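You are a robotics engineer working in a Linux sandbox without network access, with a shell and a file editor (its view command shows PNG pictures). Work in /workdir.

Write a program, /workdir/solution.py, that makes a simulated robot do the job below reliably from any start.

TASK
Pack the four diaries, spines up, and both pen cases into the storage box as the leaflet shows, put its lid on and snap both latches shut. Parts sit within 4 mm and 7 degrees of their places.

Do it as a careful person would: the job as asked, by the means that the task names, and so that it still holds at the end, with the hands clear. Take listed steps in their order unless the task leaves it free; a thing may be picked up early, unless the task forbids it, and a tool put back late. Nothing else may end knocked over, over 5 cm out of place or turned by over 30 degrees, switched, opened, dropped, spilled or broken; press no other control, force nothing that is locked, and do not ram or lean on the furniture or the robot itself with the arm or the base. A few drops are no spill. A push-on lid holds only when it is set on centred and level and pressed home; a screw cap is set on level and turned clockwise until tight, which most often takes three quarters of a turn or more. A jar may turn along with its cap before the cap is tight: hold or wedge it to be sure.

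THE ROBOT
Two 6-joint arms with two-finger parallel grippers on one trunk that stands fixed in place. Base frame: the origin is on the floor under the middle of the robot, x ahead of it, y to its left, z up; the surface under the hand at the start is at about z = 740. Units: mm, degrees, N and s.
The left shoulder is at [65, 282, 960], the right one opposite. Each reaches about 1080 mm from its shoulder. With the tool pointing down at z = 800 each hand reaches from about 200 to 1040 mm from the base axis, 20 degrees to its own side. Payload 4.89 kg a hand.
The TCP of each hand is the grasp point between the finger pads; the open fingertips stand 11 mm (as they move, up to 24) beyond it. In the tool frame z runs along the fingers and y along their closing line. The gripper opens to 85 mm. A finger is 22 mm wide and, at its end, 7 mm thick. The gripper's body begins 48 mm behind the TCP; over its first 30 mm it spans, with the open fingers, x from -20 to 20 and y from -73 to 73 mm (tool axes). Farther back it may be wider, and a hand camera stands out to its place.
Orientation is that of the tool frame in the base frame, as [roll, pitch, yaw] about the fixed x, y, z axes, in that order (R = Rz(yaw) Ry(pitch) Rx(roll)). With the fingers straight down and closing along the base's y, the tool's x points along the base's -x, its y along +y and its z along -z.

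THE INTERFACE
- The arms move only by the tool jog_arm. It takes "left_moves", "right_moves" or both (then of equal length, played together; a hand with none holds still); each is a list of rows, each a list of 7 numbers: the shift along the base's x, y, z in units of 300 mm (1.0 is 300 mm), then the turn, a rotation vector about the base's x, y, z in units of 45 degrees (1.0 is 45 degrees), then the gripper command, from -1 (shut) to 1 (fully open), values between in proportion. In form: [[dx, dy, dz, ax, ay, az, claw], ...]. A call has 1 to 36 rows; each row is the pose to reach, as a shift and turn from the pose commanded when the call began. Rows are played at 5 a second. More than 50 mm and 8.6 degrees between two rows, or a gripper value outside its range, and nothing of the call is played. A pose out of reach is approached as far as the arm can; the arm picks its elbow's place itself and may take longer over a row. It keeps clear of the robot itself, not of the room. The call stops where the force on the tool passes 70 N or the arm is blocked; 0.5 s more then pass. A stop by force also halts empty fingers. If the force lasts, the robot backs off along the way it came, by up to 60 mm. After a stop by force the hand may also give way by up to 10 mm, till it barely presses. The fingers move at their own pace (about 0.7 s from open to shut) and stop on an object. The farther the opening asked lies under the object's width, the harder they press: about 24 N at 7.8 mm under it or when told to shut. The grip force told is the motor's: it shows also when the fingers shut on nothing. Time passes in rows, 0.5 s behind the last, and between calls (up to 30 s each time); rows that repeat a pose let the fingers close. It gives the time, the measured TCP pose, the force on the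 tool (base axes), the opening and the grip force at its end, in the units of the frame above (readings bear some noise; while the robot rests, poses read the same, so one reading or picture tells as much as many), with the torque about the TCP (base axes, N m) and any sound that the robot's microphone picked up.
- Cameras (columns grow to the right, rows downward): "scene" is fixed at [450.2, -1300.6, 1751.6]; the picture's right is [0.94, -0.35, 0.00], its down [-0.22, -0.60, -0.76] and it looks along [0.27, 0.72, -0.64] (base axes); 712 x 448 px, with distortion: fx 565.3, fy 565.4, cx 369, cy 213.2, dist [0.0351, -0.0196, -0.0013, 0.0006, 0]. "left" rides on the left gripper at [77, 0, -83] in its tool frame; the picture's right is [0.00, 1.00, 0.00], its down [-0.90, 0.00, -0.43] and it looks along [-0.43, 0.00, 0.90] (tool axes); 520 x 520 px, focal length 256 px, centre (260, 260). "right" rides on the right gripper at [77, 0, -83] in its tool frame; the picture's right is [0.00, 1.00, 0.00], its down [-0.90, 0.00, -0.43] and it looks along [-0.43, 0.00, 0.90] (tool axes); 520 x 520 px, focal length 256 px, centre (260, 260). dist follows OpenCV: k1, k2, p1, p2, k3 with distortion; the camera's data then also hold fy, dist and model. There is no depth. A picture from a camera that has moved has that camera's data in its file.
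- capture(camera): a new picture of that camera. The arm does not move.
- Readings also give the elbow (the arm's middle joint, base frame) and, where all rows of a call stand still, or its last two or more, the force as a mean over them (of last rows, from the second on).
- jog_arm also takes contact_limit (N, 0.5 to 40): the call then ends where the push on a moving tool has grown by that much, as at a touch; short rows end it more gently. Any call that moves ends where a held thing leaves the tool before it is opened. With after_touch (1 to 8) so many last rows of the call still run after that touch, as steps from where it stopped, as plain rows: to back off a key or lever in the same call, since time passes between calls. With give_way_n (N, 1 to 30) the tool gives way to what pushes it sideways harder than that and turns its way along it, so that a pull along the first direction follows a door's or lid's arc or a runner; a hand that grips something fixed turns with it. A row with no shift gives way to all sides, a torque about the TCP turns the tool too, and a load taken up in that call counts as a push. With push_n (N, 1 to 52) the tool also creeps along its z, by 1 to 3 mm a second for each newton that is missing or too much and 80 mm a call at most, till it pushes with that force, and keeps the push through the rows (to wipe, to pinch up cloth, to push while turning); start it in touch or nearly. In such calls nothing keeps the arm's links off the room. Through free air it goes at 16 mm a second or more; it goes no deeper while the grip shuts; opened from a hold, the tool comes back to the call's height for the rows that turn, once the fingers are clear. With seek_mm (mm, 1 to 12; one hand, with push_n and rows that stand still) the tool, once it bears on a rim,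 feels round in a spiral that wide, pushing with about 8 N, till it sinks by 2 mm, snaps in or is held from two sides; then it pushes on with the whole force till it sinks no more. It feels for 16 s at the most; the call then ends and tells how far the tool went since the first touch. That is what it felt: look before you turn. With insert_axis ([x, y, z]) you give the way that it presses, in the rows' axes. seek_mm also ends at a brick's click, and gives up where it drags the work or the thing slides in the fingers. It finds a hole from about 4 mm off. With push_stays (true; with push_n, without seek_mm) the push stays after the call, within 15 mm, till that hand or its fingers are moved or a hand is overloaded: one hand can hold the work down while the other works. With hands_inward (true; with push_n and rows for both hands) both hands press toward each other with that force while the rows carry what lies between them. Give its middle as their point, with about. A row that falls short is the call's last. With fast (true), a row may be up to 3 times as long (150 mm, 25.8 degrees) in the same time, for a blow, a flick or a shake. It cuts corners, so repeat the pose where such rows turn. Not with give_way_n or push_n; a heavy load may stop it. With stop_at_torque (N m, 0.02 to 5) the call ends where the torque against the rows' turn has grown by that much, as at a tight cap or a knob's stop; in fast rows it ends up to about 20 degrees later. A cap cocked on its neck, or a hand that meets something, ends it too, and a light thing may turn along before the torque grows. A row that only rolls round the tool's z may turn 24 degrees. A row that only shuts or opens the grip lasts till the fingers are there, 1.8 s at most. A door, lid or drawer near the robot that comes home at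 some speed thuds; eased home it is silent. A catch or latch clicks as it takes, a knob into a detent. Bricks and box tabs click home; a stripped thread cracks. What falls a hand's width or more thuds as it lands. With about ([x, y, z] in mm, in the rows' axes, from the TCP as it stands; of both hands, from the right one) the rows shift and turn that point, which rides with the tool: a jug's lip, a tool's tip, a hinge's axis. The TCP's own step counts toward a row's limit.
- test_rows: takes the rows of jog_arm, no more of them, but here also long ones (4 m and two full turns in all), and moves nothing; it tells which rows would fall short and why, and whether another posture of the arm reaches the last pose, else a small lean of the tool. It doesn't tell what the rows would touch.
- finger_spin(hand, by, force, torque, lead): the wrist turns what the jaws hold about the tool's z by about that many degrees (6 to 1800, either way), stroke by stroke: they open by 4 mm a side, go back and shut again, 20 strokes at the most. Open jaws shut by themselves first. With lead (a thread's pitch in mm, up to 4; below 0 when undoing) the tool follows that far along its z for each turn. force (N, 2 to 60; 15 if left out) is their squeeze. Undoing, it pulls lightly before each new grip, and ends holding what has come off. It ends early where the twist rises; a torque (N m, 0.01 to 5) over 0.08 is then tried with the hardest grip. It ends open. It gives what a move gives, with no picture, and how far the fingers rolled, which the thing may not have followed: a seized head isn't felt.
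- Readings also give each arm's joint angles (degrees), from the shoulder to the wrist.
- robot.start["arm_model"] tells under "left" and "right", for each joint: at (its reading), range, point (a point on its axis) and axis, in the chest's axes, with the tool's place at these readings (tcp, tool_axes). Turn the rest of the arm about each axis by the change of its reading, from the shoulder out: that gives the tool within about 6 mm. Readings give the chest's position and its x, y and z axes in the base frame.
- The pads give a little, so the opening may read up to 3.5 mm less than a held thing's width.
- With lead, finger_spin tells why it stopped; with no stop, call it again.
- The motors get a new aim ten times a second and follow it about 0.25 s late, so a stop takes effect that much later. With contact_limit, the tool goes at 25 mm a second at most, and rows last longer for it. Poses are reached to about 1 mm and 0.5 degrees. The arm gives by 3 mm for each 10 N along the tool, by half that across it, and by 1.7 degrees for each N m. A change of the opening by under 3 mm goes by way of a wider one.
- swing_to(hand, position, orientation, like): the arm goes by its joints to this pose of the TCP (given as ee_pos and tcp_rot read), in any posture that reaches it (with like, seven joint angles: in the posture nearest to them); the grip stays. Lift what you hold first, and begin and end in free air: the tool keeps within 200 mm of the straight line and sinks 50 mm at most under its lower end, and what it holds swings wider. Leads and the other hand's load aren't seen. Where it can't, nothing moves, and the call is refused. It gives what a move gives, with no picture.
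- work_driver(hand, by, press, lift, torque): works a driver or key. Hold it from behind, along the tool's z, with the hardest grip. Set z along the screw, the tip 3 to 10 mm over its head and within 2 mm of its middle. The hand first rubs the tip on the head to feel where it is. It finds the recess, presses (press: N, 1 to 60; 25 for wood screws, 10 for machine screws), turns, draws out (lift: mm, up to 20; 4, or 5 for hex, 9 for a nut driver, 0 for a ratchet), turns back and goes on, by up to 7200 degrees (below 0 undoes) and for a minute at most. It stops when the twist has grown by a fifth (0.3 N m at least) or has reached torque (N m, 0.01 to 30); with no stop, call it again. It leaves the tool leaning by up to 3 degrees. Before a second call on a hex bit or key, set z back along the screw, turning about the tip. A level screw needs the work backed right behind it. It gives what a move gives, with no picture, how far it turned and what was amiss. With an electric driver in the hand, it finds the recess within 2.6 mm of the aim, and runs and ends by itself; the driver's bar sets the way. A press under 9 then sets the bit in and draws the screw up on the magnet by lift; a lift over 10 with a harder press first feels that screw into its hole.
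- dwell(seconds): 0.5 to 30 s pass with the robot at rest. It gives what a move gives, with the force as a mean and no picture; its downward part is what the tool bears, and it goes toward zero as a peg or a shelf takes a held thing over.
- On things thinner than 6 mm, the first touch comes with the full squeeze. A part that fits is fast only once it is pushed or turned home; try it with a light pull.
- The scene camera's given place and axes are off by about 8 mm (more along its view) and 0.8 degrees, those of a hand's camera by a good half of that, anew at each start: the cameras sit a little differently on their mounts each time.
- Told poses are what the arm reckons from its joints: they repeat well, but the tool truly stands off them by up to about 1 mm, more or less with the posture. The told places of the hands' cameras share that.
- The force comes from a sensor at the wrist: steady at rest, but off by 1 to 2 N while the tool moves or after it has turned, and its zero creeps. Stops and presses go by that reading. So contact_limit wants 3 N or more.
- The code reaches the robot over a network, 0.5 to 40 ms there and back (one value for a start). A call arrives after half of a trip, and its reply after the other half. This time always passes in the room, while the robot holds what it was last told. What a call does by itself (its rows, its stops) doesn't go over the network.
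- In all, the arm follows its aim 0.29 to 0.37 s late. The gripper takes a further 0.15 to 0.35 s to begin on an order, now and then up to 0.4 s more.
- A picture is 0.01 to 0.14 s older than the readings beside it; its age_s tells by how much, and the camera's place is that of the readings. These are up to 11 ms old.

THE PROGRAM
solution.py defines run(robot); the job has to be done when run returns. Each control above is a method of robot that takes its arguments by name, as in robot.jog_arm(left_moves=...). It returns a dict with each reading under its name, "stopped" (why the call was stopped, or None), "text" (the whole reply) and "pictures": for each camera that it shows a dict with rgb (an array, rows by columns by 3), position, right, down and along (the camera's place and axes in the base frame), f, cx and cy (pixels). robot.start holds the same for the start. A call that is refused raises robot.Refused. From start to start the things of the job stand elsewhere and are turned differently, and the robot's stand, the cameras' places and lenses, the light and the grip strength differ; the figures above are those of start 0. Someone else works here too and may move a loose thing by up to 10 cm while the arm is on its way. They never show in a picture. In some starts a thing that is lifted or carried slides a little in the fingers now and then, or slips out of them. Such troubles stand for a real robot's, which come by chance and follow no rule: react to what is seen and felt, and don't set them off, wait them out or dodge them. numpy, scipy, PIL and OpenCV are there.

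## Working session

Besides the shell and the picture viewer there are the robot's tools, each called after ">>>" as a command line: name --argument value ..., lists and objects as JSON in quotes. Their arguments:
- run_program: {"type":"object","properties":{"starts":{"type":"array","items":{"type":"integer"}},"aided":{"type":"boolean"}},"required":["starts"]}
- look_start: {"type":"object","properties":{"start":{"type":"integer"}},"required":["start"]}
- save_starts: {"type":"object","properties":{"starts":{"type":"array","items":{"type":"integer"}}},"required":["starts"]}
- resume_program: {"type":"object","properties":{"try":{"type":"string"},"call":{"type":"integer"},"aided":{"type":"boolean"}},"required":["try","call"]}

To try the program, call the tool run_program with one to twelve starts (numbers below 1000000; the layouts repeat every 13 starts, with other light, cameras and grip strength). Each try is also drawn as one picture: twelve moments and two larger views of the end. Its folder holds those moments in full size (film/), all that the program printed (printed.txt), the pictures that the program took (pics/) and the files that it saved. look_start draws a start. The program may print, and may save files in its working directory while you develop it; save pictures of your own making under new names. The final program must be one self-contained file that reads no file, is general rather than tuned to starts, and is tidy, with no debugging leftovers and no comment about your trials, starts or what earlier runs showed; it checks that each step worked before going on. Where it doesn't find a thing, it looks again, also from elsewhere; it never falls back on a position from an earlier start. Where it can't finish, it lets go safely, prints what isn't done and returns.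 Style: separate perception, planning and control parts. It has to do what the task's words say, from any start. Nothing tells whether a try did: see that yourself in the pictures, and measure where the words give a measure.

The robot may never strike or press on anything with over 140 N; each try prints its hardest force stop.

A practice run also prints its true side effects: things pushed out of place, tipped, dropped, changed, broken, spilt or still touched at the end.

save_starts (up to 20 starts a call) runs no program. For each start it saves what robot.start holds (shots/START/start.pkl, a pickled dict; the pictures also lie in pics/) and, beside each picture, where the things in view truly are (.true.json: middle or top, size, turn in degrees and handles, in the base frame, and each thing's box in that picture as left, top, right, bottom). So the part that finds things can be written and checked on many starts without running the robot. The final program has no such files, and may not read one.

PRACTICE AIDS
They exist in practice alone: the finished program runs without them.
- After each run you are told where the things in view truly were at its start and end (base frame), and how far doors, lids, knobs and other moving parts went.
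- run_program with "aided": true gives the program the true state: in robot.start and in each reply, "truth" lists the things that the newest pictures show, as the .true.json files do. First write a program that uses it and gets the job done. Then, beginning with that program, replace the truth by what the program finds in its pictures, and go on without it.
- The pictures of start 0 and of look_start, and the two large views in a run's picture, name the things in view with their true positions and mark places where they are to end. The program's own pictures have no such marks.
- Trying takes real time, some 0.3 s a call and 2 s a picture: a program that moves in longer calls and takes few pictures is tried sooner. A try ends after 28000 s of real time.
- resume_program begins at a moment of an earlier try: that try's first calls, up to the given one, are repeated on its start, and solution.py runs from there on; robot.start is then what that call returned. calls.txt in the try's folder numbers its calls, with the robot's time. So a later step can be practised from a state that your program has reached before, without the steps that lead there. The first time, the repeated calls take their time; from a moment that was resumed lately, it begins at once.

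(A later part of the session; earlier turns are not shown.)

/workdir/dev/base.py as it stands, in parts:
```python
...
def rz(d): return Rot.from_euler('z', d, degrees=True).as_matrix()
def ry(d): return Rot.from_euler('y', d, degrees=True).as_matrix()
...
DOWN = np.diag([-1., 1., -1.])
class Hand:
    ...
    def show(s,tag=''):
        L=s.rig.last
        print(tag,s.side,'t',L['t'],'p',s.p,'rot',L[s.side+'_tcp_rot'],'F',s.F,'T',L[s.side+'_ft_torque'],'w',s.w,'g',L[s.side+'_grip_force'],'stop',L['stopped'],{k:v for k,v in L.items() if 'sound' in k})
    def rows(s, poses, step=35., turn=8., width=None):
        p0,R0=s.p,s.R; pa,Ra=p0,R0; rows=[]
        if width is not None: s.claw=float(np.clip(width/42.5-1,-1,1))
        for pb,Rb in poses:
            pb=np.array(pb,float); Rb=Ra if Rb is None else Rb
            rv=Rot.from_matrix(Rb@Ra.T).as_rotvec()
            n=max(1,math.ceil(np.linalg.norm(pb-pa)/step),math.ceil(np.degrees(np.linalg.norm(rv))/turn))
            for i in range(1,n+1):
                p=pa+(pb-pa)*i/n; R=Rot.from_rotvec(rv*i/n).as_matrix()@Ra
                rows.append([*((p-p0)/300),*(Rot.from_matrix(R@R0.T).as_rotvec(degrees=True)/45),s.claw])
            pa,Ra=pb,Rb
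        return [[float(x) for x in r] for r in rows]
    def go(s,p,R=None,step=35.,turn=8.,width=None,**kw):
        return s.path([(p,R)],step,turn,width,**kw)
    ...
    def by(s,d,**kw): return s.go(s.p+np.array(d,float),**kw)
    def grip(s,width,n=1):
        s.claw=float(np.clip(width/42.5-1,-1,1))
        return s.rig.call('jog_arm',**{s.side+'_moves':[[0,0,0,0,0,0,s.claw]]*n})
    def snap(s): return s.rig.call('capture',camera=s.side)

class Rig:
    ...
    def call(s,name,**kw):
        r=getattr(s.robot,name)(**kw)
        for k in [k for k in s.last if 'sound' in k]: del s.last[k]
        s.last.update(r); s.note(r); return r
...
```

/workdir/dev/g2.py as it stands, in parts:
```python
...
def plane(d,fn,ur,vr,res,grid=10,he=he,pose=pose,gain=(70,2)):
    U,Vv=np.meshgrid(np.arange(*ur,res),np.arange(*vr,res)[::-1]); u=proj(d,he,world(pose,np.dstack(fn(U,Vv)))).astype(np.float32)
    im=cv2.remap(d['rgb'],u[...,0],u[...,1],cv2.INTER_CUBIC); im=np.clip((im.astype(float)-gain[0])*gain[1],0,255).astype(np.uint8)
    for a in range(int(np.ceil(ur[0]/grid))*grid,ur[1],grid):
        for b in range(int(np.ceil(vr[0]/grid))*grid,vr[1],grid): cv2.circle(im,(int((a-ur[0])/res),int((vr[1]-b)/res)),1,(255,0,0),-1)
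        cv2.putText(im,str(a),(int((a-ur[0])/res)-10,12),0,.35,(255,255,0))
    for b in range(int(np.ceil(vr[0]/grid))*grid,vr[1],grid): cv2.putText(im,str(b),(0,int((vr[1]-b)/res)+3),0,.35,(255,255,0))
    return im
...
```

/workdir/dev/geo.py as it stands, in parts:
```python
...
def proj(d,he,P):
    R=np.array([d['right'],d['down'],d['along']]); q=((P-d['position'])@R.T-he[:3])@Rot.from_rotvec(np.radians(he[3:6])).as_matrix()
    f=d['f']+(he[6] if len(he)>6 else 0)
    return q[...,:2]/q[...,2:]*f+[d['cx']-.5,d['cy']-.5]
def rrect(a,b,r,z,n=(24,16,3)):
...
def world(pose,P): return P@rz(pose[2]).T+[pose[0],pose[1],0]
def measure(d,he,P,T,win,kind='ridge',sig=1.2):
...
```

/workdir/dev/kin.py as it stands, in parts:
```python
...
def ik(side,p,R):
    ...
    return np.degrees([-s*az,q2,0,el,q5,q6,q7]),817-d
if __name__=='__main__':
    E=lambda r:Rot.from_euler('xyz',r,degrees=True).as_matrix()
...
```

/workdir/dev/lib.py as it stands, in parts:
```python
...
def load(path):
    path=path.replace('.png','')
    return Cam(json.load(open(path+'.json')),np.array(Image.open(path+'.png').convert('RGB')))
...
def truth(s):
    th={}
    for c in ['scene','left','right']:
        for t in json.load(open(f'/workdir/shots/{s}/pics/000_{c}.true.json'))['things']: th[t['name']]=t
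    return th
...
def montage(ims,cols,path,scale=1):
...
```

View /tmp/m.png

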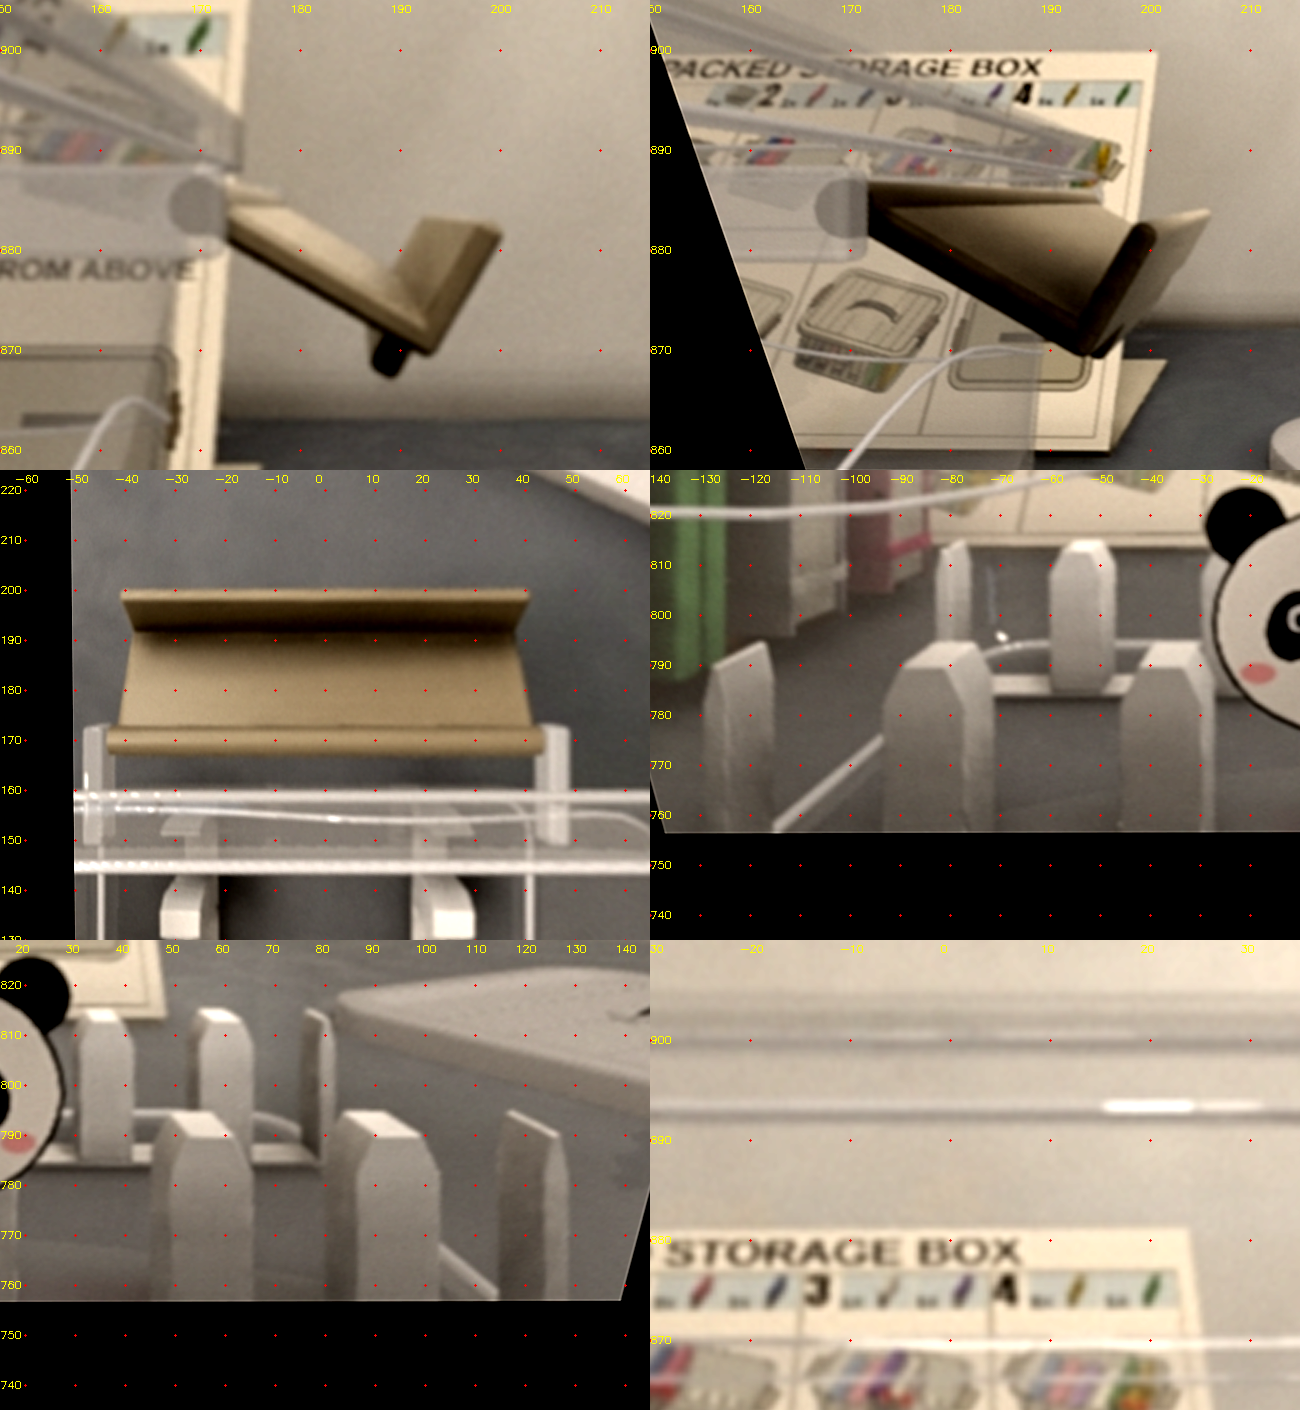

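```bash
cd /workdir/dev; cat > g3.py <<'E'
from g2 import *
V=[D[k] for k in D if k.startswith('box') and k!='boxside']+[D['latchtop']]
x=np.r_[np.load('/tmp/he2.npy'),160.5,118,36,893,150,108,28,903]
for win in(5,4,3,2,2):
    def model(x): 
        L=[rrect(*x[i:i+4]) for i in(10,14,18)]; return np.vstack([l[0] for l in L]),np.vstack([l[1] for l in L])
    P,T=model(x); M=[measure(d,x[:7],world(x[7:10],P),T@rz(x[9]).T,win) for d in V]
    def res(x):
        Pw=world(x[7:10],model(x)[0])
        return np.concatenate([((proj(d,x[:7],Pw)-m)*n).sum(1)[ok] for d,(m,n,ok) in zip(V,M)]+[x[:3]/8*.3,x[3:6]/.5*.3,[x[6]/.1*.3,(x[13]-742)/.2*.3]])
    o=least_squares(res,x,loss='cauchy',f_scale=win/8); x=o.x; print(win,x,np.mean(abs(o.fun)),len(o.fun))
he=x[:7]; np.save('/tmp/he2b.npy',x)
lp=[909,-577.5,25]
ims=[plane(D['lidtop'],lambda u,v:(u,v,u*0+741),(-180,180),(-135,135),.5,20,he,lp),
plane(D['lidtop3'],lambda u,v:(u,u*0+10,v),(-90,90),(700,835),.25,10,he,lp),
plane(D['lidtop2'],lambda u,v:(u,v,u*0+778),(-60,120),(-50,50),.25,10,he,lp),
plane(D['lidside'],lambda u,v:(u,u*0+123,v),(-160,20),(720,820),.25,10,he,lp)]
montage(ims,2,'/tmp/m.png')
E
python3 g3.py
```

```text
5 [  -1.86    0.57   10.68    0.12   -0.14    0.09    0.32  773.05 -192.18  -89.56  132.53   90.63   18.35  742.01  159.31  117.57   33.83  889.91  149.58  106.46   29.28  903.78] 0.4618821413358385 1106
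4 [  -1.88    0.93   10.6     0.19   -0.14    0.08    0.68  773.1  -192.2   -89.54  132.47   90.6    18.39  742.01  159.29  117.46   35.92  889.66  149.54  106.39   29.14  903.85] 0.47660112539988336 1109
3 [  -1.92    0.82   10.62    0.17   -0.13    0.09    0.56  773.1  -192.17  -89.54  132.51   90.62   18.41  742.    159.29  117.5    36.35  889.78  149.62  106.43   29.12  903.77] 0.3362760186136825 1091
2 [  -1.92    0.74   10.58    0.16   -0.13    0.1     0.55  773.09 -192.18  -89.56  132.5    90.63   18.39  742.    159.29  117.6    35.73  889.83  149.62  106.42   29.15  903.8 ] 0.1935480561511696 1049
2 [  -1.91    0.7    10.57    0.15   -0.14    0.1     0.52  773.1  -192.17  -89.55  132.52   90.63   18.38  742.    159.31  117.64   36.41  889.88  149.63  106.43   29.19  903.8 ] 0.1893502678921781 1050
```

View /tmp/m.png

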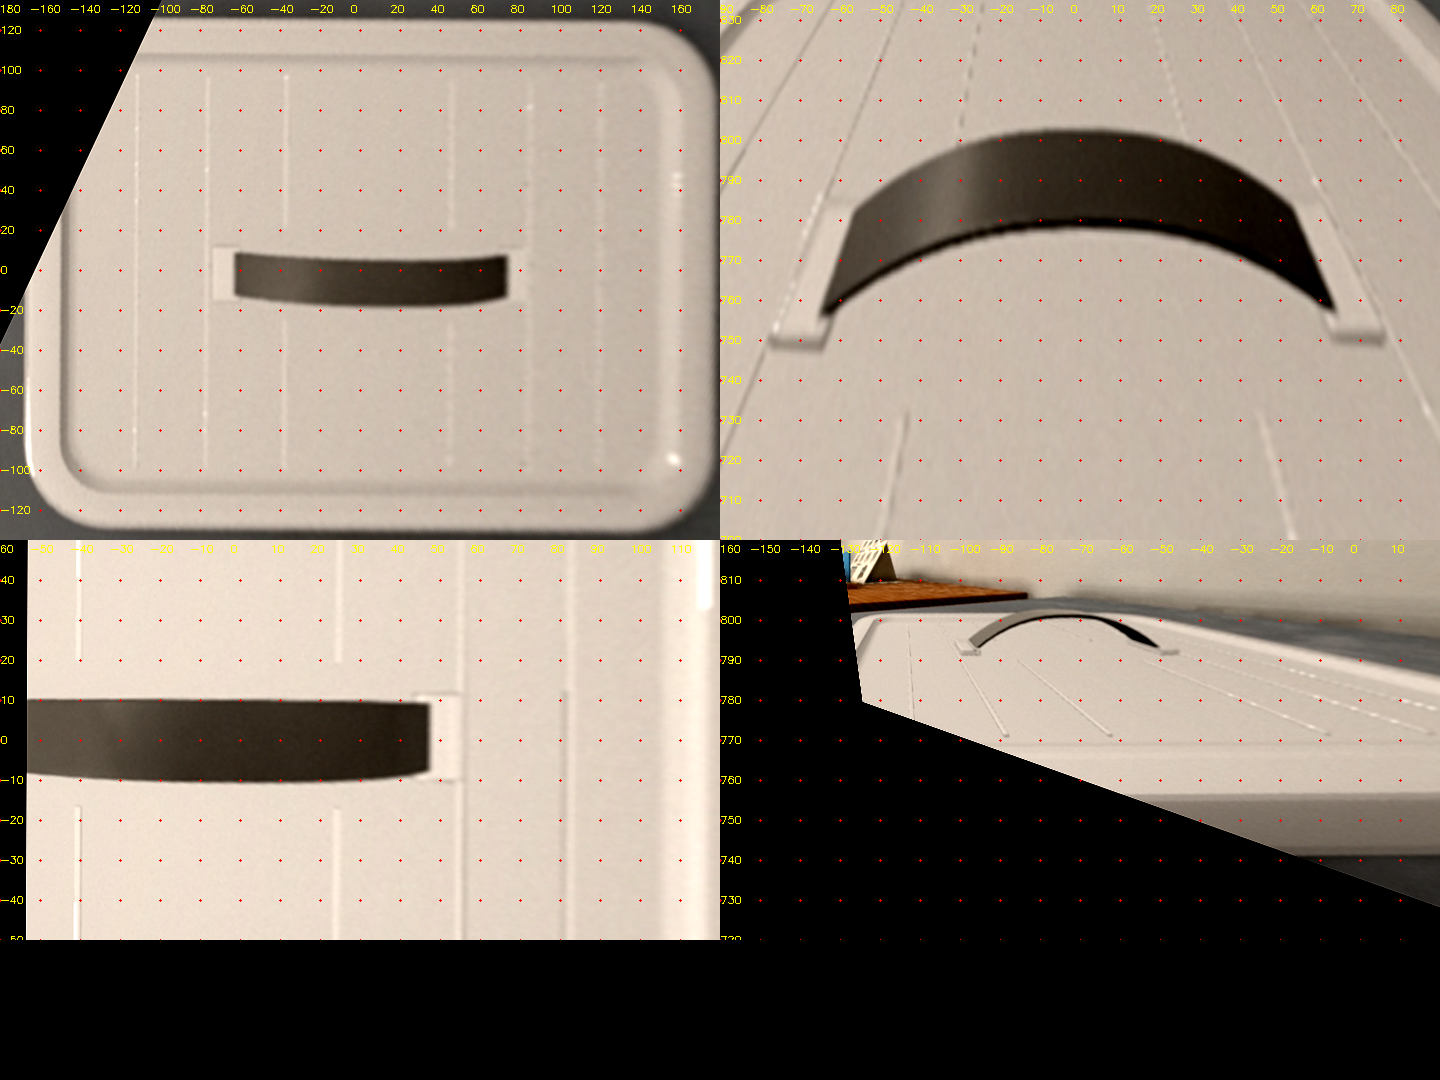

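```bash
cd /workdir/dev; cat > e3.py <<'E'
def run(robot):
    g=Rig(robot); r=g.Rr; l=g.L; log=[]
    def shot(h,tag):
        a=h.snap(); h.show(tag); log.append((tag,h.side,h.p,h.R,a['pictures'][h.side]))
    def tr(*names):
        g.call('capture',camera='scene')
        for n in names:
            for k,t in g.truth.items():
                if n in k: print('   ',k,t['centre'],t.get('yaw'),t.get('tilt'),t.get('now'))
    l.go([560,330,1100])
    B=np.array([773,-190.5,0.]); by=-89.6
    W=lambda *v:B+rz(by)@np.array(v,float)
    for name,sx,depth,off in(('purple diary',-14,18,0),('blue diary',-110,9,0),('yellow pen case',77,16,30)):
        t=g.truth[name]; c=np.array(t['centre']); th=t['size'][0]; top=t['foot_top_z'][1]
        R=rz(83)@DOWN; p=np.array([c[0],c[1],top+23-depth])+off*R[:,0]
        r.go(p+[0,0,50],R,width=th+14); shot(r,'pre'+name)
        r.go(p,R,step=10,contact_limit=6); r.show('down')
        r.grip(0); r.grip(0,3); r.show('grip')
        r.by([0,0,10],step=5); r.grip(0,3); r.show('lift')
        if depth==18:
            for d in(1,-1):
                r.go(p+[0,0,10]+R[:,1]*d*6,step=.5,contact_limit=3); r.show('play'); r.go(p+[0,0,10])
        r.by([0,0,35],step=10); r.by([-5,-25,125],step=20); r.grip(0,3); shot(r,'held'+name); tr(name,'rack')
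        R=rz(by+90)@DOWN; q=W(sx,0,top-4+23-depth)+off*R[:,0]
        r.go(q+[0,0,175],R,step=25,turn=6); r.go(q+[0,0,55],R,step=20); shot(r,'over'+name); tr(name)
        r.go(q+[0,0,8],R,step=5,contact_limit=5); r.show('in'); r.go(q+[0,0,-6],R,step=1,contact_limit=5); r.show('seat'); tr(name)
        r.grip(th+5); r.show('open'); r.by([0,0,60],step=10); r.by([0,0,110]); shot(r,'after'+name); tr(name,'storage')
    t=g.truth['handled box lid']; R=rz(25-180+180)@DOWN; p=np.array([909,-576,783.])
    r.go(p+[-30,0,200],R,width=45); r.go(p+[0,0,40]); r.go(p,step=8,contact_limit=5); r.show('lid'); r.grip(0); r.grip(0,3); r.show('g')
    r.by([0,0,30],step=8); r.grip(0,3); shot(r,'heldlid'); r.by([-20,0,180],step=20)
    R=rz(by+180)@DOWN; r.go(W(0,0,990),R,step=25,turn=6); r.go(W(0,0,965),R); shot(r,'overlid'); tr('lid')
    r.go(W(0,0,920),step=1.5,contact_limit=6); r.show('lidon'); tr('lid','storage')
    r.grip(45); r.by([0,0,150]); r.go(W(0,50,1130),DOWN,width=85); shot(r,'lidon'); tr('lid')
    # latch at box +x
    Rl=rz(by)@ry(55)@rz(180)@DOWN
    tip=lambda x,z:W(x,0,z)-24*Rl[:,2]-11*Rl[:,0]
    r.go(tip(230,1000),Rl,width=0); r.go(tip(215,850)); r.go(tip(188,858),step=5); shot(r,'under')
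    for a in range(130,-15,-10):
        rad=24 if a<100 else 27
        r.go(tip(169.5+rad*math.sin(math.radians(a))+4*math.cos(math.radians(a)),884+rad*math.cos(math.radians(a))-4*math.sin(math.radians(a))),step=3,contact_limit=25); r.grip(0,2); r.show(f'a{a}')
        if a%30==0: shot(r,f'l{a}'); tr('right ribbed','storage')
        if a==60:
            p=r.p; r.by([0,-25,-10]); r.grip(0,5); tr('right ribbed'); r.go(p,step=3)
    r.by([0,-30,20]); shot(r,'end'); tr('right ribbed','storage','lid')
    pickle.dump(log,open('log.pkl','wb'))
E
cat base.py e3.py > ../solution.py
```

```text
(no output)
```

>>> run_program --starts '[2]' --aided true

```text
start 2: the program crashed; ended at 63 s after 46 calls; force stops 1, the hardest at 70 N; side effects: nb floral is still touched; picture: runs/005_start2/film.png
truly, at the start (base frame, mm): ribbed storage box middle [773.0, -190.0, 822.0], turned -90.0 degrees; blue diary middle [773.0, 102.0, 812.0], turned 173.0 degrees; pink diary middle [921.0, 84.0, 812.0], turned 173.0 degrees; purple diary middle [721.0, 108.0, 812.0], turned 173.0 degrees; white diary middle [869.0, 91.0, 812.0], turned 173.0 degrees; green pen case middle [821.0, 96.0, 810.0], turned 173.0 degrees; yellow pen case middle [673.0, 114.0, 810.0], turned 173.0 degrees; handled box lid middle [909.0, -576.0, 760.0], turned -155.0 degrees; right ribbed box latch middle [775.0, -375.0, 876.0], turned to 120.0 degrees (shut 0.0, open 120.0); left ribbed box latch middle [772.0, -5.0, 876.0], turned to 120.0 degrees (shut 0.0, open 120.0); book rack middle [800.0, 99.0, 762.0], turned -7.0 degrees
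truly, at the end (base frame, mm): ribbed storage box middle [758.0, -246.0, 822.0], turned -81.0 degrees; blue diary middle [773.0, -76.0, 975.0], turned 90.0 degrees; pink diary middle [921.0, 84.0, 812.0], turned 173.0 degrees; purple diary middle [756.0, -232.0, 806.0], turned 99.0 degrees; white diary middle [869.0, 91.0, 812.0], turned 173.0 degrees; green pen case middle [821.0, 96.0, 810.0], turned 173.0 degrees; yellow pen case middle [673.0, 114.0, 810.0], turned 173.0 degrees; handled box lid middle [909.0, -576.0, 760.0], turned -155.0 degrees; left ribbed box latch middle [731.0, -79.0, 902.0], turned to -0.0 degrees (shut 0.0, open 120.0); book rack middle [800.0, 99.0, 762.0], turned -7.0 degrees; packing leaflet middle [1098.0, -111.0, 873.0], turned -91.0 degrees
truly, parts that move: right ribbed box latch turns from 0 (shut) to 120 (open) degrees: 120 at the start, 120 to 120 on the way, 120 at the end; left ribbed box latch turns from 0 (shut) to 120 (open) degrees: 120 at the start, -0 to 120 on the way, -0 at the end
 the tool got {}
    purple diary [773.0, -176.0, 806.0] 91.0 0 None
open right t 37.7 p [ 772.7 -176.5  873.7] rot [-179.7, -0.1, -179.4] F [-0.1 -0.1  0. ] T [0.01, 0.01, 0.0] w 33.6 g 0.1 stop None {}
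afterpurple diary right t 41.0 p [ 772.8 -176.4 1043.5] rot [-179.7, 0.0, -179.4] F [ 0.4 -0.2 -0.3] T [0.03, 0.07, 0.01] w 33.6 g 0.0 stop None {}
    purple diary [773.0, -176.0, 806.0] 91.0 0 None
    ribbed storage box [773.0, -190.0, 822.0] -90.0 0 None
preblue diary right t 44.1 p [772.4 102.  937.6] rot [179.8, -0.1, -97.0] F [-0.8  3.  -1.2] T [-0.38, -0.17, 0.06] w 42.3 g 0.0 stop None {}
down right t 46.8 p [772.8 102.1 888.5] rot [-179.8, 0.1, -97.1] F [-0.2 -0.6  0.1] T [0.11, 0.0, -0.01] w 42.3 g 0.0 stop None {}
grip right t 49.3 p [772.8 102.1 888.6] rot [-179.8, 0.1, -97.1] F [ 0.4 -0.7  0.6] T [0.13, 0.02, 0.0] w 27.9 g 35.1 stop None {}
lift right t 51.6 p [772.8 102.2 897.9] rot [-179.8, 0.1, -97.1] F [-0.1 -0.2 -3.7] T [0.05, -0.01, 0.01] w 27.9 g 35.4 stop None {}
heldblue diary right t 56.2 p [ 768.7   81.9 1031.3] rot [-179.6, 0.5, -97.1] F [ 0.3  0.9 -4. ] T [0.18, -0.05, 0.02] w 27.9 g 35.7 stop None {}
    blue diary [769.0, 82.0, 955.0] 173.0 1 None
    book rack [800.0, 99.0, 762.0] -7.0 0 None
overblue diary right t 61.7 p [ 774.6  -77.7 1000.4] rot [179.3, 1.4, -179.6] F [ 1.5 -5.5  4.2] T [0.18, 0.04, -0.04] w 29.7 g 35.3 stop None {}
    blue diary [773.0, -76.0, 974.0] 90.0 2 None
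in right t 62.7 p [ 774.1  -77.4 1000.5] rot [178.9, 1.4, -179.5] F [ 0.2 -0.9 -1.7] T [-0.12, -0.04, 0.0] w 29.7 g 35.2 stop stopped in row 2 (right hand): the force on the tool changed by as much as was asked; the commanded pose now lies on the row's line, as far along as the tool got {}
Traceback (most recent call last):
  File "solution.py", line 92, in run
    r.go(q+[0,0,8],R,step=5,contact_limit=5); r.show('in'); r.go(q+[0,0,-6],R,step=1,contact_limit=5); r.show('seat'); tr(name)
                                                            ~~~~^^^^^^^^^^^^^^^^^^^^^^^^^^^^^^^^^^^^^
  File "solution.py", line 39, in go
    return s.path([(p,R)],step,turn,width,**kw)
           ~~~~~~^^^^^^^^^^^^^^^^^^^^^^^^^^^^^^
  File "solution.py", line 42, in path
    assert len(rows)<=36,len(rows)
           ^^^^^^^^^^^^^
AssertionError: 123
```

```bash
cd /workdir; head -24 runs/005_start2/printed.txt | cut -c1-200; sed -n 38,46p runs/005_start2/calls.txt
```

```text
prepurple diary right t 4.4 p [720.8 108.2 928.7] rot [179.7, 0.0, -97.1] F [-0.1  2.7 -0.8] T [-0.31, -0.1, 0.04] w 41.7 g 0.0 stop None {}
down right t 7.0 p [720.9 107.5 879.5] rot [-179.5, -0.1, -97.2] F [0.2 0.1 0. ] T [-0.02, 0.04, -0.01] w 41.7 g 0.1 stop None {}
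grip right t 10.4 p [720.9 107.5 879.7] rot [-179.6, -0.1, -97.1] F [-0.2  0.3  0.3] T [-0.05, 0.01, 0.01] w 27.9 g 35.1 stop None {}
lift right t 12.7 p [720.9 107.5 889.5] rot [-179.6, -0.1, -97.2] F [-0.6  0.3 -3.6] T [-0.02, -0.07, 0.0] w 27.9 g 36.3 stop None {}
play right t 15.7 p [718.  108.5 889.3] rot [-179.3, -0.3, -97.1] F [ 1.5  0.2 -4.3] T [0.0, -0.15, -0.02] w 27.9 g 35.8 stop stopped in row 12 (right hand): the force on the tool changed by as much a
play right t 19.3 p [723.9 107.5 888.9] rot [179.7, 0.1, -97.0] F [-1.2  0.1 -3.5] T [0.03, -0.05, 0.05] w 27.9 g 35.3 stop stopped in row 11 (right hand): the force on the tool changed by as much as 
heldpurple diary right t 25.0 p [ 716.4   83.3 1049.3] rot [-179.7, -0.1, -97.0] F [ 0.3  0.2 -3.9] T [-0.01, 0.04, 0.0] w 27.9 g 36.0 stop None {}
    purple diary [716.0, 84.0, 982.0] 173.0 0 None
    book rack [800.0, 99.0, 762.0] -7.0 0 None
overpurple diary right t 30.3 p [ 773.4 -176.7  929.5] rot [179.8, 0.0, -179.8] F [ 0.7 -2.8 -3.3] T [0.36, 0.12, -0.01] w 27.9 g 35.9 stop None {}
    purple diary [774.0, -176.0, 862.0] 91.0 0 None
in right t 33.0 p [ 772.2 -176.2  883.5] rot [179.9, 0.0, -179.7] F [-0.1  0.3 -4.7] T [-0.07, -0.01, -0.02] w 27.9 g 36.0 stop None {}
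seat right t 36.4 p [ 773.1 -176.4  873.7] rot [-179.7, -0.1, -179.4] F [-0.5  0.1 -2.1] T [-0.04, 0.09, 0.02] w 27.9 g 35.3 stop stopped in row 14 (right hand): the force on the tool changed by as mu
    purple diary [773.0, -176.0, 806.0] 91.0 0 None
open right t 37.7 p [ 772.7 -176.5  873.7] rot [-179.7, -0.1, -179.4] F [-0.1 -0.1  0. ] T [0.01, 0.01, 0.0] w 33.6 g 0.1 stop None {}
afterpurple diary right t 41.0 p [ 772.8 -176.4 1043.5] rot [-179.7, 0.0, -179.4] F [ 0.4 -0.2 -0.3] T [0.03, 0.07, 0.01] w 33.6 g 0.0 stop None {}
    purple diary [773.0, -176.0, 806.0] 91.0 0 None
    ribbed storage box [773.0, -190.0, 822.0] -90.0 0 None
preblue diary right t 44.1 p [772.4 102.  937.6] rot [179.8, -0.1, -97.0] F [-0.8  3.  -1.2] T [-0.38, -0.17, 0.06] w 42.3 g 0.0 stop None {}
down right t 46.8 p [772.8 102.1 888.5] rot [-179.8, 0.1, -97.1] F [-0.2 -0.6  0.1] T [0.11, 0.0, -0.01] w 42.3 g 0.0 stop None {}
grip right t 49.3 p [772.8 102.1 888.6] rot [-179.8, 0.1, -97.1] F [ 0.4 -0.7  0.6] T [0.13, 0.02, 0.0] w 27.9 g 35.1 stop None {}
lift right t 51.6 p [772.8 102.2 897.9] rot [-179.8, 0.1, -97.1] F [-0.1 -0.2 -3.7] T [0.05, -0.01, 0.01] w 27.9 g 35.4 stop None {}
heldblue diary right t 56.2 p [ 768.7   81.9 1031.3] rot [-179.6, 0.5, -97.1] F [ 0.3  0.9 -4. ] T [0.18, -0.05, 0.02] w 27.9 g 35.7 stop None {}
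    blue diary [769.0, 82.0, 955.0] 173.0 1 None
38 54.9 s jog_arm
39 56.2 s jog_arm
40 56.2 s capture
41 56.2 s capture
42 59.7 s jog_arm
43 61.7 s jog_arm
44 61.7 s capture
45 61.7 s capture
46 62.7 s jog_arm
```

View /workdir/runs/005_start2/film.png

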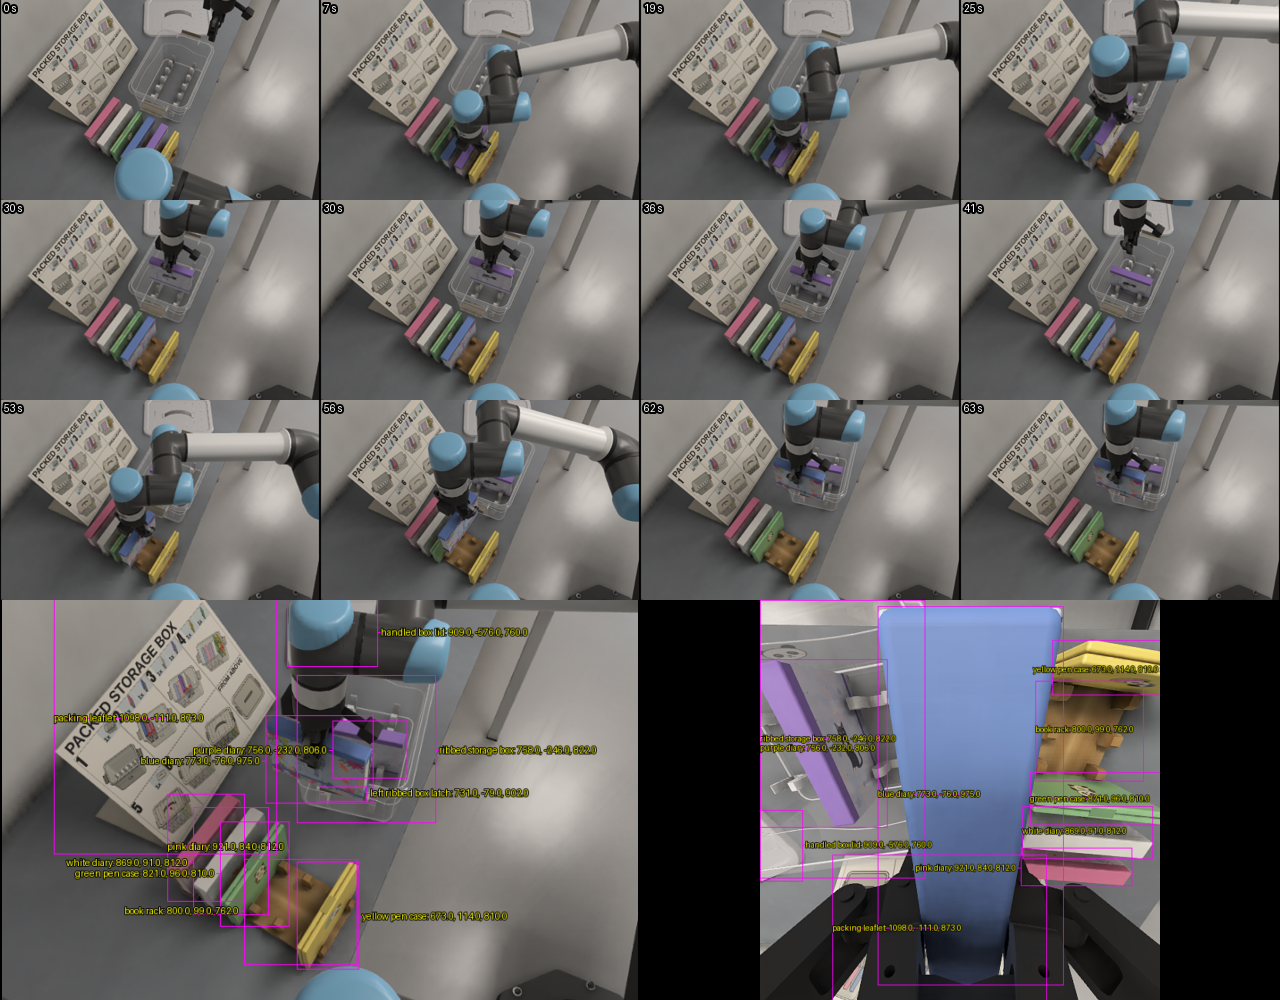

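```bash
cd /workdir/dev; python3 - <<'E'
s=open('kin.py').read(); ik=s[s.index('def ik'):s.index("if __name__")]
b=open('base.py').read()
b=b.replace("                rows.append([*((p-p0)","                if ik(s.side,p,R)[1]<0: print('OUT OF REACH',p,ik(s.side,p,R))\n                rows.append([*((p-p0)")
open('base.py','w').write(b+ik)
e=open('e3.py').read()
e=e.replace("(('purple diary',-14,18,0),('blue diary',-110,9,0),('yellow pen case',77,16,30))","(('yellow pen case',115,8,0),('purple diary',-110,14,25))").replace("depth==18","depth==8").replace("top-4+23","top-6+23").replace("r.by([-5,-25,125],step=20)","r.by([-5,-15,130],step=20)")
open('e3.py','w').write(e)
E
cat base.py e3.py > ../solution.py
```

```text
(no output)
```

>>> run_program --starts '[2]' --aided true

```text
start 2: the program crashed; ended at 63 s after 46 calls; force stops 0; side effects: nb lilac is still touched; picture: runs/006_start2/film.png
truly, at the start (base frame, mm): ribbed storage box middle [773.0, -190.0, 822.0], turned -90.0 degrees; blue diary middle [773.0, 102.0, 812.0], turned 173.0 degrees; pink diary middle [921.0, 84.0, 812.0], turned 173.0 degrees; purple diary middle [721.0, 108.0, 812.0], turned 173.0 degrees; white diary middle [869.0, 91.0, 812.0], turned 173.0 degrees; green pen case middle [821.0, 96.0, 810.0], turned 173.0 degrees; yellow pen case middle [673.0, 114.0, 810.0], turned 173.0 degrees; handled box lid middle [909.0, -576.0, 760.0], turned -155.0 degrees; right ribbed box latch middle [775.0, -375.0, 876.0], turned to 120.0 degrees (shut 0.0, open 120.0); left ribbed box latch middle [772.0, -5.0, 876.0], turned to 120.0 degrees (shut 0.0, open 120.0); book rack middle [800.0, 99.0, 762.0], turned -7.0 degrees
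truly, at the end (base frame, mm): ribbed storage box middle [773.0, -195.0, 822.0], turned -90.0 degrees; blue diary middle [773.0, 102.0, 812.0], turned 173.0 degrees; pink diary middle [921.0, 84.0, 812.0], turned 173.0 degrees; purple diary middle [772.0, -80.0, 851.0], turned 91.0 degrees; white diary middle [869.0, 91.0, 812.0], turned 173.0 degrees; green pen case middle [821.0, 96.0, 810.0], turned 173.0 degrees; yellow pen case middle [773.0, -310.0, 804.0], turned 91.0 degrees; handled box lid middle [909.0, -576.0, 760.0], turned -155.0 degrees; left ribbed box latch middle [772.0, -9.0, 876.0], turned to 120.0 degrees (shut 0.0, open 120.0); book rack middle [800.0, 99.0, 762.0], turned -7.0 degrees; right ribbed box latch middle [775.0, -380.0, 876.0], turned to 120.0 degrees (shut 0.0, open 120.0); packing leaflet middle [1098.0, -111.0, 873.0], turned -91.0 degrees
truly, parts that move: right ribbed box latch turns from 0 (shut) to 120 (open) degrees: 120 at the start, 120 to 120 on the way, 120 at the end; left ribbed box latch turns from 0 (shut) to 120 (open) degrees: 120 at the start, 120 to 120 on the way, 120 at the end
    yellow pen case [773.0, -306.0, 807.0] 91.0 1 None
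open right t 35.7 p [ 774.2 -305.5  885.6] rot [-179.6, -0.1, -179.3] F [ 0.2  0.  -0.3] T [-0.03, 0.02, 0.01] w 23.1 g 0.0 stop None {}
afteryellow pen case right t 39.0 p [ 773.5 -305.6 1055.8] rot [-179.6, 0.0, -179.3] F [ 0.3 -0.1 -0.1] T [0.0, 0.02, -0.01] w 23.1 g 0.1 stop None {}
    yellow pen case [773.0, -310.0, 804.0] 91.0 0 None
    ribbed storage box [773.0, -195.0, 822.0] -90.0 0 None
prepurple diary right t 42.1 p [718.1  82.7 932.9] rot [179.8, -0.2, -97.1] F [-0.6  3.3 -0.9] T [-0.42, -0.16, 0.05] w 42.3 g 0.0 stop None {}
down right t 44.8 p [718.5  83.1 883.3] rot [179.8, -0.1, -97.2] F [-0.4  0.2  0.4] T [-0.03, -0.05, 0.0] w 42.3 g 0.1 stop None {}
grip right t 48.1 p [718.5  83.2 883.3] rot [-180.0, 0.0, -97.1] F [-0.7  0.5  0.3] T [-0.06, -0.05, -0.02] w 27.9 g 35.1 stop None {}
lift right t 50.4 p [718.3  83.2 892.8] rot [179.7, 0.1, -97.2] F [-0.4  0.3 -4.4] T [-0.14, -0.03, 0.0] w 27.9 g 35.8 stop None {}
heldpurple diary right t 55.4 p [ 712.9   68.5 1057.8] rot [179.7, 0.1, -97.1] F [-0.2  0.1 -4.3] T [-0.1, 0.0, -0.01] w 27.9 g 35.6 stop None {}
    purple diary [715.0, 93.0, 987.0] 173.0 0 None
    book rack [800.0, 99.0, 762.0] -7.0 0 None
overpurple diary right t 61.1 p [747.5 -79.8 932.2] rot [179.9, -0.1, -179.7] F [ 0.2 -2.5 -3.4] T [0.28, 0.18, -0.02] w 27.9 g 35.6 stop None {}
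    purple diary [772.0, -79.0, 861.0] 91.0 0 None
in right t 62.6 p [747.2 -80.2 922.2] rot [179.9, 0.0, -179.7] F [ 0.8 -0.3 -2.5] T [0.07, 0.1, -0.02] w 27.9 g 35.5 stop stopped in row 5 (right hand): the force on the tool changed by as much as was asked; the commanded pose now lies on the row's line, as far along as the tool got {}
Traceback (most recent call last):
  File "solution.py", line 106, in run
    r.go(q+[0,0,8],R,step=5,contact_limit=5); r.show('in'); r.go(q+[0,0,-6],R,step=1,contact_limit=5); r.show('seat'); tr(name)
                                                            ~~~~^^^^^^^^^^^^^^^^^^^^^^^^^^^^^^^^^^^^^
  File "solution.py", line 40, in go
    return s.path([(p,R)],step,turn,width,**kw)
           ~~~~~~^^^^^^^^^^^^^^^^^^^^^^^^^^^^^^
  File "solution.py", line 43, in path
    assert len(rows)<=36,len(rows)
           ^^^^^^^^^^^^^
AssertionError: 52
```

```bash
cd /workdir; head -14 runs/006_start2/printed.txt | cut -c1-170; cd dev; python3 - <<'E'
from lib import *
import glob
f=sorted(glob.glob('/workdir/runs/006_start2/pics/*right.png'))[1:]
montage(f[:6],3,'/tmp/m.png')
E
```

```text
preyellow pen case right t 4.4 p [673.  113.5 935.3] rot [-179.9, -0.2, -97.0] F [-0.2  2.6 -0.8] T [-0.3, -0.11, 0.04] w 32.1 g 0.0 stop None {}
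down right t 7.1 p [672.9 113.9 884.6] rot [179.8, 0.4, -97.1] F [0.  0.2 0.4] T [-0.04, 0.02, -0.01] w 32.1 g 0.1 stop None {}
grip right t 9.8 p [672.9 113.9 884.7] rot [179.8, 0.4, -97.0] F [-0.3  0.2  0.4] T [-0.03, 0.0, 0.01] w 18.0 g 35.8 stop None {}
lift right t 12.1 p [672.8 113.9 894.5] rot [179.8, 0.4, -97.1] F [ 0.   0.4 -1.1] T [-0.05, 0.04, -0.01] w 18.0 g 36.4 stop None {}
play right t 15.0 p [669.7 114.7 895.1] rot [-179.6, 0.1, -96.9] F [ 1.2  0.1 -1.5] T [0.0, -0.16, 0.02] w 18.0 g 35.3 stop stopped in row 12 (right hand): the force on t
play right t 18.3 p [675. 114. 895.] rot [179.7, 0.3, -96.9] F [-1.2  0.  -1. ] T [-0.04, 0.18, -0.01] w 18.0 g 36.1 stop stopped in row 10 (right hand): the force on the
heldyellow pen case right t 23.9 p [ 668.6   98.3 1060.4] rot [179.9, 0.4, -96.9] F [ 0.   0.1 -0.9] T [-0.01, 0.01, 0.02] w 18.0 g 35.6 stop None {}
    yellow pen case [668.0, 98.0, 982.0] 173.0 0 None
    book rack [800.0, 99.0, 762.0] -7.0 0 None
overyellow pen case right t 29.9 p [ 774.1 -305.4  934. ] rot [179.9, -0.1, -179.7] F [ 0.6 -2.9  0. ] T [0.38, 0.15, -0.02] w 18.0 g 36.0 stop None {}
    yellow pen case [773.0, -305.0, 856.0] 90.0 0 None
in right t 32.6 p [ 774.1 -305.6  886.7] rot [-179.7, 0.0, -179.3] F [-0.1  0.3 -1.3] T [-0.04, -0.02, -0.01] w 18.0 g 36.3 stop None {}
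seat right t 34.2 p [ 774.2 -305.4  885.6] rot [-179.6, 0.0, -179.3] F [ 0.5  0.6 -0.2] T [-0.02, 0.0, 0.01] w 18.0 g 35.9 stop stopped in row 6 (right hand): the force o
    yellow pen case [773.0, -306.0, 807.0] 91.0 1 None
```

View /tmp/m.png

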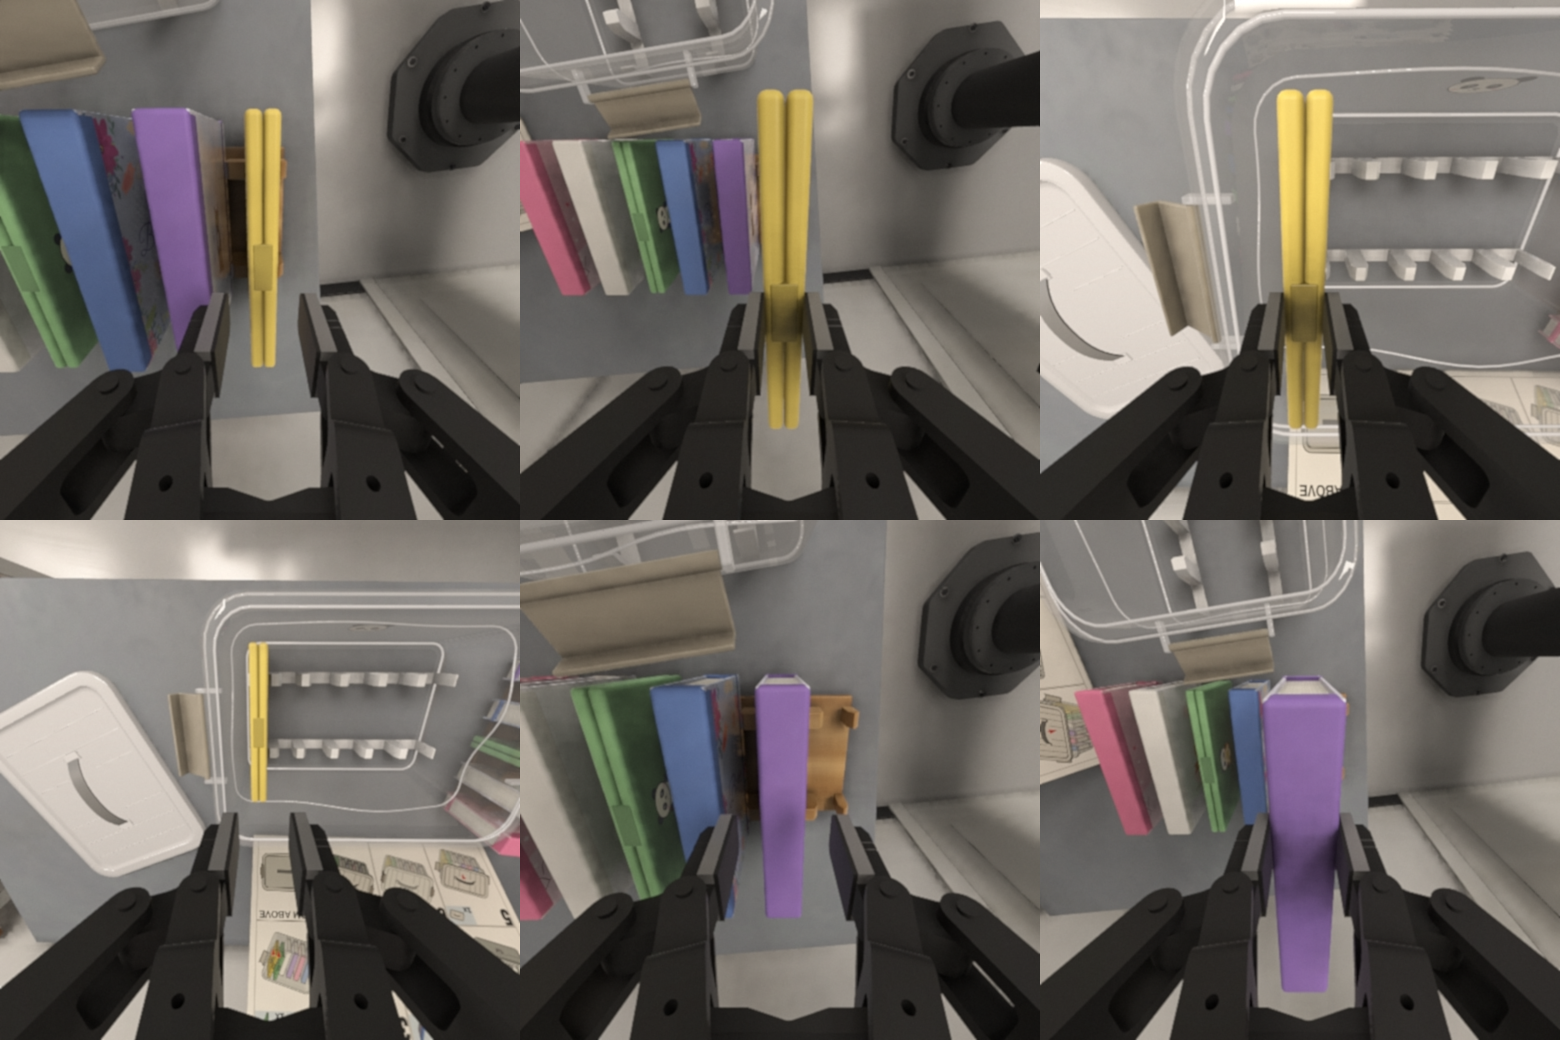

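```bash
cd /workdir/dev; python3 - <<'E'
e=open('e3.py').read()
e=e.replace("(('yellow pen case',115,8,0),('purple diary',-110,14,25))","(('purple diary',34,22,45),)")
open('e3.py','w').write(e)
E
cat base.py e3.py > ../solution.py
```

```text
(no output)
```

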